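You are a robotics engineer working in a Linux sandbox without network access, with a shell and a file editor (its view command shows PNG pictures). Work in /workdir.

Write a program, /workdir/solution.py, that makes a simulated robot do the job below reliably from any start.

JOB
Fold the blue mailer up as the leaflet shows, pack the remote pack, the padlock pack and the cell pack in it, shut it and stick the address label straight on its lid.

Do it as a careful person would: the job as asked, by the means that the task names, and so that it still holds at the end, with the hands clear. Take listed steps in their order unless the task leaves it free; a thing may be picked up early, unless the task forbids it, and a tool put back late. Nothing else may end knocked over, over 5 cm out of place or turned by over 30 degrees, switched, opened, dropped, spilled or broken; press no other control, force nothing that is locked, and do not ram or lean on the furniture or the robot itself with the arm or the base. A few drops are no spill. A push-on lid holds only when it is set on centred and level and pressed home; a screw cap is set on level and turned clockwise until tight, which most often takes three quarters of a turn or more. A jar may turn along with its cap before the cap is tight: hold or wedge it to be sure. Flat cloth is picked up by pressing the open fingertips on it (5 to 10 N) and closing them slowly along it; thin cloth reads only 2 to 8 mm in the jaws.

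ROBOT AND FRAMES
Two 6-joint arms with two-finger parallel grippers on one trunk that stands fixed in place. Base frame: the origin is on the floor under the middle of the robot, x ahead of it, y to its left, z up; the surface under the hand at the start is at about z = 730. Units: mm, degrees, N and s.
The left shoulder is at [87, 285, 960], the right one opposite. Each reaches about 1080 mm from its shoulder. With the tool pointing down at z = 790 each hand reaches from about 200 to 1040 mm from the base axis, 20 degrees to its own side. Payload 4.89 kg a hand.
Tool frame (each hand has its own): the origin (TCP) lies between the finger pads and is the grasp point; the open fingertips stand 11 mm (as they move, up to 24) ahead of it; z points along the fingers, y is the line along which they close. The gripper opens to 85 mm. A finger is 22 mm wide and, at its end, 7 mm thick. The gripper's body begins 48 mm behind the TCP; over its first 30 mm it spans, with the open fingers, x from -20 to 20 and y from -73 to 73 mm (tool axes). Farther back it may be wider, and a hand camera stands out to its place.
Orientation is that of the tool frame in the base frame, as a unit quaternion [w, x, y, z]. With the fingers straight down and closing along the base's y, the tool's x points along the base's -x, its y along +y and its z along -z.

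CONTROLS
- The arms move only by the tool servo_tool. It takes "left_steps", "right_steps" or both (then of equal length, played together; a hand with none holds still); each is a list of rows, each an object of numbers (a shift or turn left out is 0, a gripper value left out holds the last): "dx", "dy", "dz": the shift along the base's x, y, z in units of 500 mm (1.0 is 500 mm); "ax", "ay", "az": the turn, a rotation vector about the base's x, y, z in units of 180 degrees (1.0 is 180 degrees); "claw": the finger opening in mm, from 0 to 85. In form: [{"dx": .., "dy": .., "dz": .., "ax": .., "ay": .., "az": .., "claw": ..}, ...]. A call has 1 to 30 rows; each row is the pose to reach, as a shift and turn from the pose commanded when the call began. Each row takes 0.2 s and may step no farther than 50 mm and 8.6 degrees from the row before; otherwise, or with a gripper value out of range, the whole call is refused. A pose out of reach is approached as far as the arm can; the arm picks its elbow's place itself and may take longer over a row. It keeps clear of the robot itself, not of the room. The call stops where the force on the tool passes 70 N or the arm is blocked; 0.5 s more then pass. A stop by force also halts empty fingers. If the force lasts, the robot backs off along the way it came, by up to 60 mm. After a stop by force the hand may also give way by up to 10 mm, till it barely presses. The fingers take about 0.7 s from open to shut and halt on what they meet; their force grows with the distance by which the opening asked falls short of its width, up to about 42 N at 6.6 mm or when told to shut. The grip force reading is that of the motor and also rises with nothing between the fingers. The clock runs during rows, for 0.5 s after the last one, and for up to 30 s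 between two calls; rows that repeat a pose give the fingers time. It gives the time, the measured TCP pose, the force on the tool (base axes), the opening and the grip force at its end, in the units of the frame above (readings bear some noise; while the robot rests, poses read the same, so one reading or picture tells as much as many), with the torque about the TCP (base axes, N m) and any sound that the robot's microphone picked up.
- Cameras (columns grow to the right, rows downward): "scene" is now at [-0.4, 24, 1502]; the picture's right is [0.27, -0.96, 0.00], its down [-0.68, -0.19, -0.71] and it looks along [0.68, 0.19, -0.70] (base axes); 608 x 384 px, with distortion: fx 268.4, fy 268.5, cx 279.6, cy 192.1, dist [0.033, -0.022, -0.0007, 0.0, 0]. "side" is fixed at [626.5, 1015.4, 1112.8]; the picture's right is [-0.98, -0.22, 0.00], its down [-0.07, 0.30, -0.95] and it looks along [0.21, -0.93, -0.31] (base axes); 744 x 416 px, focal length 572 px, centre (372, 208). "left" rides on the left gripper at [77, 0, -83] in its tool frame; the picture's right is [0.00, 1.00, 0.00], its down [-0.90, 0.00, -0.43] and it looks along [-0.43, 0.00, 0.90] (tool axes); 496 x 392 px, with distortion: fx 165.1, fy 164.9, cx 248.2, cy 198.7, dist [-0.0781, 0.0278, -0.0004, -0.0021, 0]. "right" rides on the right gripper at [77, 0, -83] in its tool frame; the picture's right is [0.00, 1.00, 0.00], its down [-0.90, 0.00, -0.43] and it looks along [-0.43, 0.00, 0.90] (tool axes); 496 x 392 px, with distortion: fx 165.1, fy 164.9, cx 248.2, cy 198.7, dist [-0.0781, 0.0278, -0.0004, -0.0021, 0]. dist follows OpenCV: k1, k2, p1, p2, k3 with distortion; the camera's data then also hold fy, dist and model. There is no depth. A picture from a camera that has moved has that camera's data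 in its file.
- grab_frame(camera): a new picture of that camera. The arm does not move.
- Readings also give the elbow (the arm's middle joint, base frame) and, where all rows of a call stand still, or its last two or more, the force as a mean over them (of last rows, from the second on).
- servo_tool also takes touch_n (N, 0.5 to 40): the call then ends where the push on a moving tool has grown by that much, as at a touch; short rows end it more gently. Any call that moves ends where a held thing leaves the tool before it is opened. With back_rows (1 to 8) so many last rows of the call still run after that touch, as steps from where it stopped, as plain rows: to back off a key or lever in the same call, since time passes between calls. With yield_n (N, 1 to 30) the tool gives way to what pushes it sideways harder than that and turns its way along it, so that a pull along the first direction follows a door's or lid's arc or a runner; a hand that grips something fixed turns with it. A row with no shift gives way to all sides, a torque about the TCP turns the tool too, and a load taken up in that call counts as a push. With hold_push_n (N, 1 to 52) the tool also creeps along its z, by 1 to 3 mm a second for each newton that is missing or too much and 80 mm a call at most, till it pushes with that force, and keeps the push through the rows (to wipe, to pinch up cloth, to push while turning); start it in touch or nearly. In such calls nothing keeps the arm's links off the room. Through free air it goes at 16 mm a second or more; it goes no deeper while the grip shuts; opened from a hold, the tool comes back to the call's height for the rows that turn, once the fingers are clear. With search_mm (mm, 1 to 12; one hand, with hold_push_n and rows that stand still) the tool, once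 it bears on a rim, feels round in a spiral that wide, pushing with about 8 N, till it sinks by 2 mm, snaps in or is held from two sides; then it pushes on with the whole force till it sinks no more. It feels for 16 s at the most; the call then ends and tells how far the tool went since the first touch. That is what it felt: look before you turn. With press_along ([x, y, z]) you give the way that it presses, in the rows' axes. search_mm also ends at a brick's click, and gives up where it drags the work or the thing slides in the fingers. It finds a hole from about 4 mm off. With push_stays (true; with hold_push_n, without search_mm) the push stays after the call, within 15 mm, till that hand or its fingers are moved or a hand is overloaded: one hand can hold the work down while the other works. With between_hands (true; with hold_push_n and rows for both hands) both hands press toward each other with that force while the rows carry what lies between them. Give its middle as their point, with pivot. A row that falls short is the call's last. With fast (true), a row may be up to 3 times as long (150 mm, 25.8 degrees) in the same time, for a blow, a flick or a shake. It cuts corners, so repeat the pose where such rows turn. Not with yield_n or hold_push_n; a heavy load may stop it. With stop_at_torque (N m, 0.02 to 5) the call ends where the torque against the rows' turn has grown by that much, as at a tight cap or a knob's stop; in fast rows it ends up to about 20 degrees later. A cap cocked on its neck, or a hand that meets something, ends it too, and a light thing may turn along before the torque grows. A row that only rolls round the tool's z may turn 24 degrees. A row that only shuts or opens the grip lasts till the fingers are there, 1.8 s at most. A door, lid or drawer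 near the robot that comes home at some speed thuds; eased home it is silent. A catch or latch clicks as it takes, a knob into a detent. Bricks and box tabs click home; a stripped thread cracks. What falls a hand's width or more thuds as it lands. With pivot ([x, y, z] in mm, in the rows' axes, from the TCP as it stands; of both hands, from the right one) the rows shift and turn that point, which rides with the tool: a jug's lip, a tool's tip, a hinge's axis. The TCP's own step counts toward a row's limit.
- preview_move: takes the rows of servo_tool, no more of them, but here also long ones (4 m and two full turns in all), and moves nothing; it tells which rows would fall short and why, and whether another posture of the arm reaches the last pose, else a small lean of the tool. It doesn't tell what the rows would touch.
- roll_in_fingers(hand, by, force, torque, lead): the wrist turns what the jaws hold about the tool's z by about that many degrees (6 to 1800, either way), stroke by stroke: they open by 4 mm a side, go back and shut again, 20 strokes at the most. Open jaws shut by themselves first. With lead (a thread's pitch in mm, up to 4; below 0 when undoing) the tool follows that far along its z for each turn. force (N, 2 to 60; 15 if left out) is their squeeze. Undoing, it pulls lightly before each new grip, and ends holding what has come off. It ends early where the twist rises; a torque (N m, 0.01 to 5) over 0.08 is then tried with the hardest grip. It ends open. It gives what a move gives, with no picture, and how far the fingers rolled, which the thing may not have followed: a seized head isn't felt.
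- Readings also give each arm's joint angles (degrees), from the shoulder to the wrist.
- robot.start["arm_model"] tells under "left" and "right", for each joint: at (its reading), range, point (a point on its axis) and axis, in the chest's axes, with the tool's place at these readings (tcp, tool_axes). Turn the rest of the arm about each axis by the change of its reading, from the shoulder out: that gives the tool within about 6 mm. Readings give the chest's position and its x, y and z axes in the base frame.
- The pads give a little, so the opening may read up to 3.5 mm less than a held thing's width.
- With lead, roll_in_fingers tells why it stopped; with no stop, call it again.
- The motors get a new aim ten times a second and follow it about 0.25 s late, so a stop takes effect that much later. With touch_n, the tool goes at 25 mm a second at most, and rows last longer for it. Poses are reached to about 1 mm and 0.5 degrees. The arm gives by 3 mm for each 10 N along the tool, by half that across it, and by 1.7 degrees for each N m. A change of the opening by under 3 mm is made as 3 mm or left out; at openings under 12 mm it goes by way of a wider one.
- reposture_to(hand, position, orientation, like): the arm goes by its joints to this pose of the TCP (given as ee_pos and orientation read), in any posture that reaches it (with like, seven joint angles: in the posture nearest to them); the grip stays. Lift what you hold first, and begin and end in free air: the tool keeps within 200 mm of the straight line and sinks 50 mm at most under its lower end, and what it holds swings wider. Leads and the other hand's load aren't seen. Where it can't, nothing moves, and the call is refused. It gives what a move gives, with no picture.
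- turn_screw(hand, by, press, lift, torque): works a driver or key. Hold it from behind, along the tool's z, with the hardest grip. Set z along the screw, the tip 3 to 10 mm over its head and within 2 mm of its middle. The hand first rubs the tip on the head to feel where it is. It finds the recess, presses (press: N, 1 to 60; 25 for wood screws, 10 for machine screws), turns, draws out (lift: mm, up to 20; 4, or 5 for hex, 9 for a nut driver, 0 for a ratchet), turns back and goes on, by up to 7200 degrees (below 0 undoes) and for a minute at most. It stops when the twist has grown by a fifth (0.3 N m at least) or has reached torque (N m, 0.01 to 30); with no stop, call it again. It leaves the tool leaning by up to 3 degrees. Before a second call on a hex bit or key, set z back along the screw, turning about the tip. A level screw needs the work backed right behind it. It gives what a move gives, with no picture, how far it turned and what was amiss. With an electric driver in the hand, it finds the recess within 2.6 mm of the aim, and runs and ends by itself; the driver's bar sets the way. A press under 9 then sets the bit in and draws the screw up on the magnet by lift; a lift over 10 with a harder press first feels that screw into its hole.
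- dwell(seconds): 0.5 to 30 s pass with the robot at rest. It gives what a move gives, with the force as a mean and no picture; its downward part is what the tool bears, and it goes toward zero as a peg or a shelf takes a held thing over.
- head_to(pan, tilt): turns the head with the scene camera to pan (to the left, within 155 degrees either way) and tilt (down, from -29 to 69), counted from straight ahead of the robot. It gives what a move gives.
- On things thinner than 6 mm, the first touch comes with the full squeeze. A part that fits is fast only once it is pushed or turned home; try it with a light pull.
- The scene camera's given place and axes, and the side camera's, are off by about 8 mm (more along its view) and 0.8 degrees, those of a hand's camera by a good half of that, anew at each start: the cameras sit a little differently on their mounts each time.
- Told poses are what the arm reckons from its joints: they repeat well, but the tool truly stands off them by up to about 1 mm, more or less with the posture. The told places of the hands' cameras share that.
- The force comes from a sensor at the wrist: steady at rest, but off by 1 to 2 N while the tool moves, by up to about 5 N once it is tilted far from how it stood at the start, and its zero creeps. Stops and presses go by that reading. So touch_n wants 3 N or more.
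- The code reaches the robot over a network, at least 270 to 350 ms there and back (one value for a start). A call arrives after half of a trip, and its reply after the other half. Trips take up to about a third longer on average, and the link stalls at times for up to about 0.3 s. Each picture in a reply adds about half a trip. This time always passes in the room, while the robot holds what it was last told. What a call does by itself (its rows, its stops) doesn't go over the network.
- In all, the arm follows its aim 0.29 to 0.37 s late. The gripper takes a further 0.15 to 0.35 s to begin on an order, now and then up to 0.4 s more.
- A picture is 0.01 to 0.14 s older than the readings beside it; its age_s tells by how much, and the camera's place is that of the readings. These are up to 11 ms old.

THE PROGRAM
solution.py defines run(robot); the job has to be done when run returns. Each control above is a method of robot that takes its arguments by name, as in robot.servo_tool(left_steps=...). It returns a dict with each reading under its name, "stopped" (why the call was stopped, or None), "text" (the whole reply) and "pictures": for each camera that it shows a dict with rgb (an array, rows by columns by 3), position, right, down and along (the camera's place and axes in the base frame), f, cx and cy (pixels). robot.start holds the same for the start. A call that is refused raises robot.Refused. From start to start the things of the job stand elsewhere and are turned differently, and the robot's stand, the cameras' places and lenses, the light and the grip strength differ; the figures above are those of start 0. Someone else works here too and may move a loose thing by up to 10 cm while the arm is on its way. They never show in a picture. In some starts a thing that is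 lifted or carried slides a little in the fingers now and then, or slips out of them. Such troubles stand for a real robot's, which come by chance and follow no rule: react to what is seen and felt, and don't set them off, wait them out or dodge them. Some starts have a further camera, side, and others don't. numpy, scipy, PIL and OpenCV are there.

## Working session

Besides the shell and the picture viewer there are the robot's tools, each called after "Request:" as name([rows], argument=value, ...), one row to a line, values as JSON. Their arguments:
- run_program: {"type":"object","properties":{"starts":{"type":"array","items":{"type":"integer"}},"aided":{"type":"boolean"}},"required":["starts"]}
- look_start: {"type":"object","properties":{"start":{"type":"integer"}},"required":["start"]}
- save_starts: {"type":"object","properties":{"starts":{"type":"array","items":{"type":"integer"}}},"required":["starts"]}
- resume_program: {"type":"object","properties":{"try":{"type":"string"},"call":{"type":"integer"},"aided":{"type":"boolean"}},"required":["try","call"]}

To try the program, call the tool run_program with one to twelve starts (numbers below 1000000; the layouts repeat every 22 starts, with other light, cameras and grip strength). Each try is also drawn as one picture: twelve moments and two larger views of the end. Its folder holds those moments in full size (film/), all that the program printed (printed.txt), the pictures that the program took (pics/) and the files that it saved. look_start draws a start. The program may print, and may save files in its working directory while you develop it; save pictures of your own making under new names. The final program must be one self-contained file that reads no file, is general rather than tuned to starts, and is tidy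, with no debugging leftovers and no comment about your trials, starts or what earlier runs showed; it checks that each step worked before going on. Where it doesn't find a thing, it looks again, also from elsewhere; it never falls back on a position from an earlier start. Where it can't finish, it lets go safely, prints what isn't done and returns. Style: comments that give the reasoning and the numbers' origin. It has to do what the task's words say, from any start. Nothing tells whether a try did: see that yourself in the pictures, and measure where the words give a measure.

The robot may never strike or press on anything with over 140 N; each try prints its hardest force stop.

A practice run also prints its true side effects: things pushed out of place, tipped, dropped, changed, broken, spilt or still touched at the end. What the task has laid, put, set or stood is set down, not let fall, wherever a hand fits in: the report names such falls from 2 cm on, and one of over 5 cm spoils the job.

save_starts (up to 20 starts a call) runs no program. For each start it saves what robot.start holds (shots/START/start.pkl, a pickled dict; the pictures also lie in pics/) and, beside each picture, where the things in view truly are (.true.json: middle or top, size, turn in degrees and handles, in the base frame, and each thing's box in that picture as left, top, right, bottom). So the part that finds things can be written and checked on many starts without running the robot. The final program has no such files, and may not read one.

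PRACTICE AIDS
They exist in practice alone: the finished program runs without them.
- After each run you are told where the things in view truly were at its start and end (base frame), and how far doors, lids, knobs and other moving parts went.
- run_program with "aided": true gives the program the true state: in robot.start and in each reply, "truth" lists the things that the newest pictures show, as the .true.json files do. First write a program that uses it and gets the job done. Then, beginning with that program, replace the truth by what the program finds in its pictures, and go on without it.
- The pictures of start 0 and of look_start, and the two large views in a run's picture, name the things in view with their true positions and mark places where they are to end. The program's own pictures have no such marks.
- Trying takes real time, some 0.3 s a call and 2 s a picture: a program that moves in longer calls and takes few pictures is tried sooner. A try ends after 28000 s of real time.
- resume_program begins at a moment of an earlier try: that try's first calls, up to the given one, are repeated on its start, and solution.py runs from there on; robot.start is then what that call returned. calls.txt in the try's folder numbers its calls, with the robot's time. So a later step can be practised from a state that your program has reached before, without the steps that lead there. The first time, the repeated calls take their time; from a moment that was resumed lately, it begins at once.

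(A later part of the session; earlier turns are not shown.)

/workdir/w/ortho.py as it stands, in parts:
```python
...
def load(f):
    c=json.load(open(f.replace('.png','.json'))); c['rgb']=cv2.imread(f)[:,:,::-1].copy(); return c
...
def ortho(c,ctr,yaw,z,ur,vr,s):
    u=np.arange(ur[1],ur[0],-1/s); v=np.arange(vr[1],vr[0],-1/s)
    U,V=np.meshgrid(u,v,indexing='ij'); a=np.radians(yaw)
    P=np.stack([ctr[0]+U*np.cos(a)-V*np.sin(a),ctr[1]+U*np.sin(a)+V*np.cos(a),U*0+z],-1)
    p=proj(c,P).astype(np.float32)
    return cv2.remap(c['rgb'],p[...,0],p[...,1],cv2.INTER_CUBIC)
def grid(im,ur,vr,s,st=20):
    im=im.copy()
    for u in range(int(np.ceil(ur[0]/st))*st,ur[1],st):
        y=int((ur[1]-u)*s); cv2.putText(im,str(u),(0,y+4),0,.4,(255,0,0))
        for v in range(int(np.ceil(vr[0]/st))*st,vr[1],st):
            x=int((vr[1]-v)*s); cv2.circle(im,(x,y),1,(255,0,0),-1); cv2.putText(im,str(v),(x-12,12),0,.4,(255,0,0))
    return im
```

View /workdir/w/m.jpg

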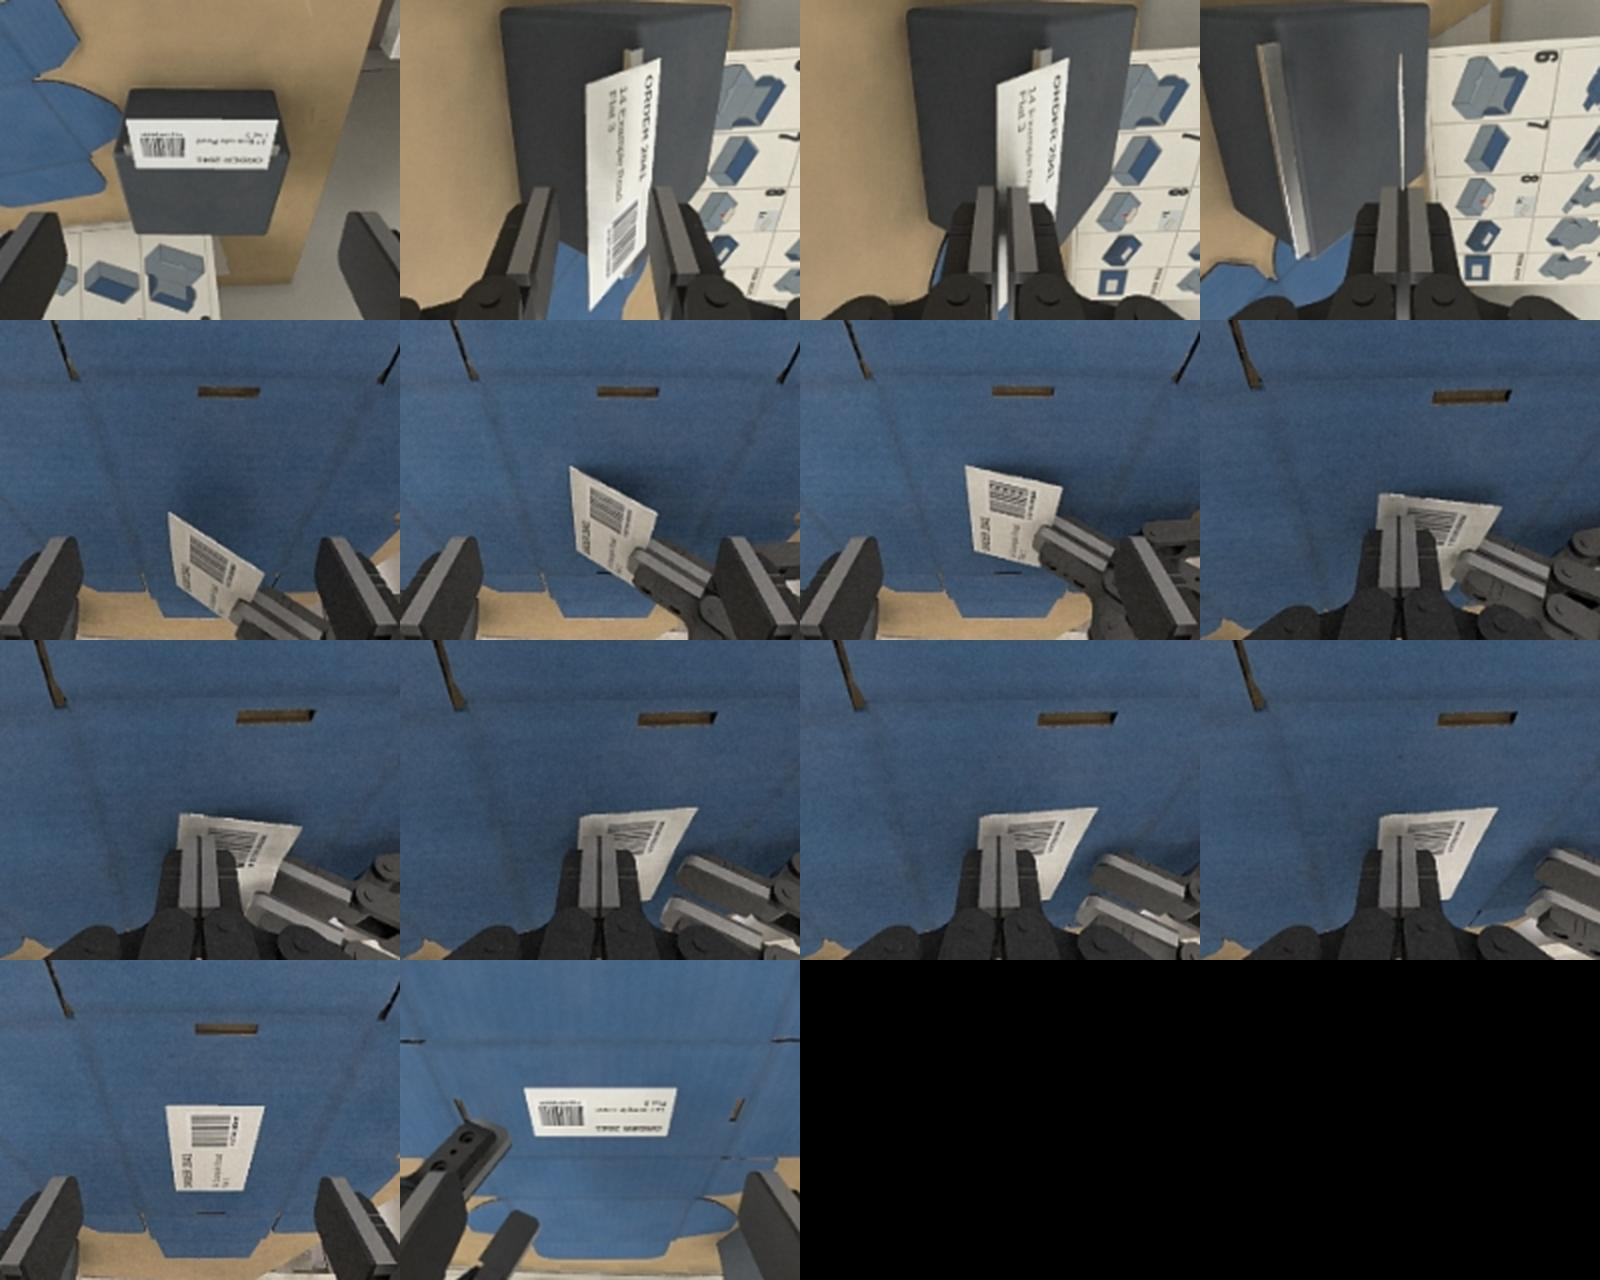

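```bash
cd /workdir
cat w/lay.py; python - <<'E'
import sys; sys.path.insert(0,'w')
from ortho import *
ims=[]
for s,fs in ((1,('041_right','044_right')),(12,('041_right','044_right')),(18,('040_right','043_right')),(20,('039_right','042_right'))):
    for f in fs[:1]:
        c=load(f'runs/025_start{s}/pics/{f}.png'); im=ortho(c,(0,0),0,730,(560,1160),(-350,400),1.0)
        im=grid(im,(560,1160),(-350,400),1.0,50); ims.append(im)
cv2.imwrite('w/m.jpg',np.vstack([np.hstack(ims[:2]),np.hstack(ims[2:])])[...,::-1])
E
```

```text
import json,glob,numpy as np,cv2
sc=.42
def P(x,y): return (int((660-y)*sc),int((1130-x)*sc))
half=[(-113.4,0),(-113.4,89.8),(-109,112),(-94,136),(-54,136),(-52.5,93),(-52.5,156),(-45,224),(45,224),(52.5,156),(52.5,93),(54,136),(94,136),(109,112),(113.8,85),(160,135),(190,135),(209,82),(268,71),(274,0)]
out=np.array(half+[(u,-v) for u,v in half[::-1]])
def poly(im,pts,c,yaw,col,fill=False):
    a=np.radians(yaw);R=np.array([[np.cos(a),-np.sin(a)],[np.sin(a),np.cos(a)]]);q=np.array([P(*p) for p in np.array(pts)@R.T+c[:2]])
    (cv2.fillPoly(im,[q],col) if fill else cv2.polylines(im,[q],True,col))
ims=[]
for n in range(22):
    T={}
    for f in glob.glob(f'../shots/{n}/pics/*.true.json'):
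        d=json.load(open(f)); d=d if isinstance(d,list) else d['things']
        for t in d: T[t['name']+str(t.get('centre'))]=t
    im=np.full((245,360,3),255,np.uint8); cv2.putText(im,str(n),(3,14),0,.5,(0,0,0))
    cv2.line(im,P(610,545),P(610,-200),(0,0,0))
    for y in range(-100,600,100): cv2.putText(im,str(y),(P(0,y)[0]-10,242),0,.3,(0,0,0))
    for x in range(700,1100,100): cv2.putText(im,str(x),(0,P(x,0)[1]),0,.3,(0,0,0))
    for t in T.values():
        nm=t['name']
        if nm=='blue mailer': poly(im,out,t['centre'],t['yaw']+90,(230,190,150),True)
    for t in T.values():
        nm=t['name']
        if nm.startswith('blue'): continue
        if 'corners' in t: cv2.polylines(im,[np.array([P(*c[:2]) for c in t['corners']])],True,(0,0,255))
        elif 'size' in t and 'centre' in t:
            a,b=t['size'][0]/2,t['size'][1]/2
            if t.get('tilt',0)>45: a,b=t['size'][0]/2,t['size'][2]/2
            poly(im,[(a,b),(a,-b),(-a,-b),(-a,b)],t['centre'],t['yaw'],(0,160,0) if 'pack' in nm else (200,0,200) if 'label' in nm else (0,0,255),'pack' in nm)
    poly(im,out,(690,210),0,(120,120,120))
    ims.append(im)
ims+=[ims[0]*0]*3
cv2.imwrite('lay.png',np.vstack([np.hstack(ims[i:i+5]) for i in range(0,25,5)]))
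```

View /workdir/w/m.jpg

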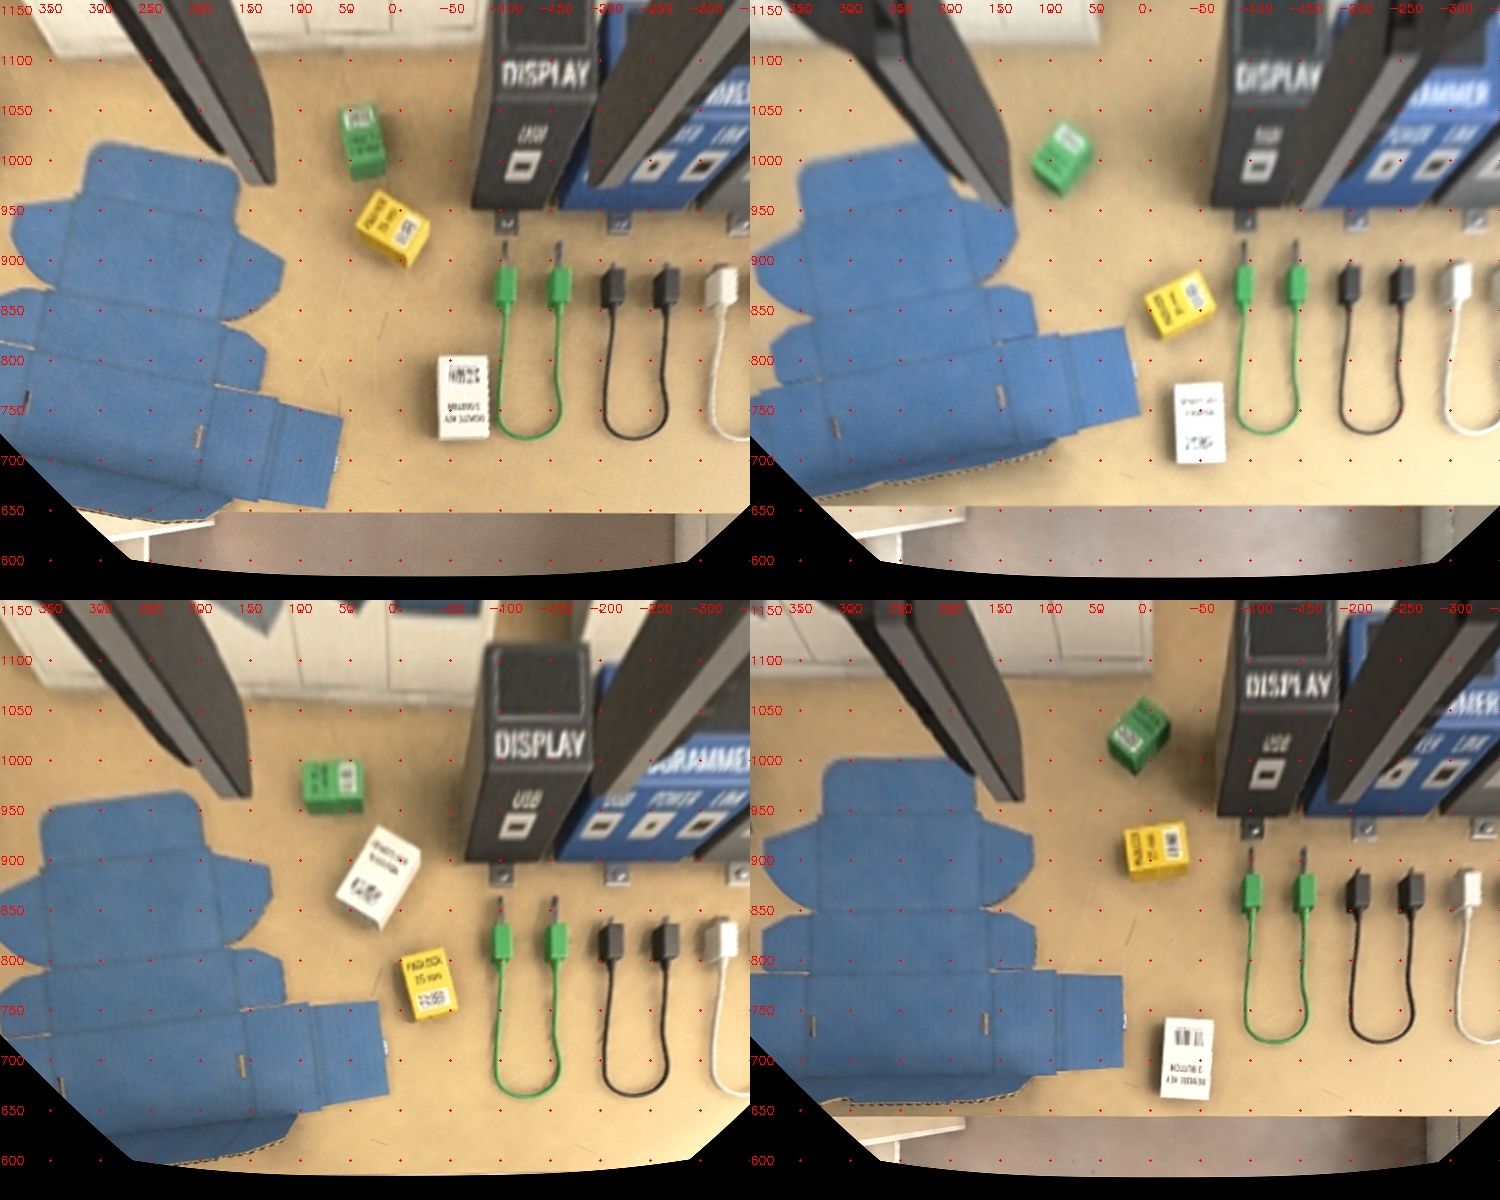

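```bash
cd /workdir; ls; wc -l w/*.py
```

```text
pics
runs
shots
solution.py
start0
w
  125 w/ch.py
  134 w/ch2.py
   70 w/ch3.py
   33 w/lay.py
  103 w/lib.py
   36 w/lib0.py
   14 w/mont.py
   22 w/ortho.py
   17 w/parts.py
  167 w/sim.py
   12 w/summ.py
    5 w/t1.py
    7 w/t10.py
    6 w/t11.py
    7 w/t2.py
    5 w/t3.py
    8 w/t4.py
    4 w/t5.py
    5 w/t6.py
    9 w/t7.py
    9 w/t7b.py
   12 w/t8.py
   17 w/t9.py
  827 total
```

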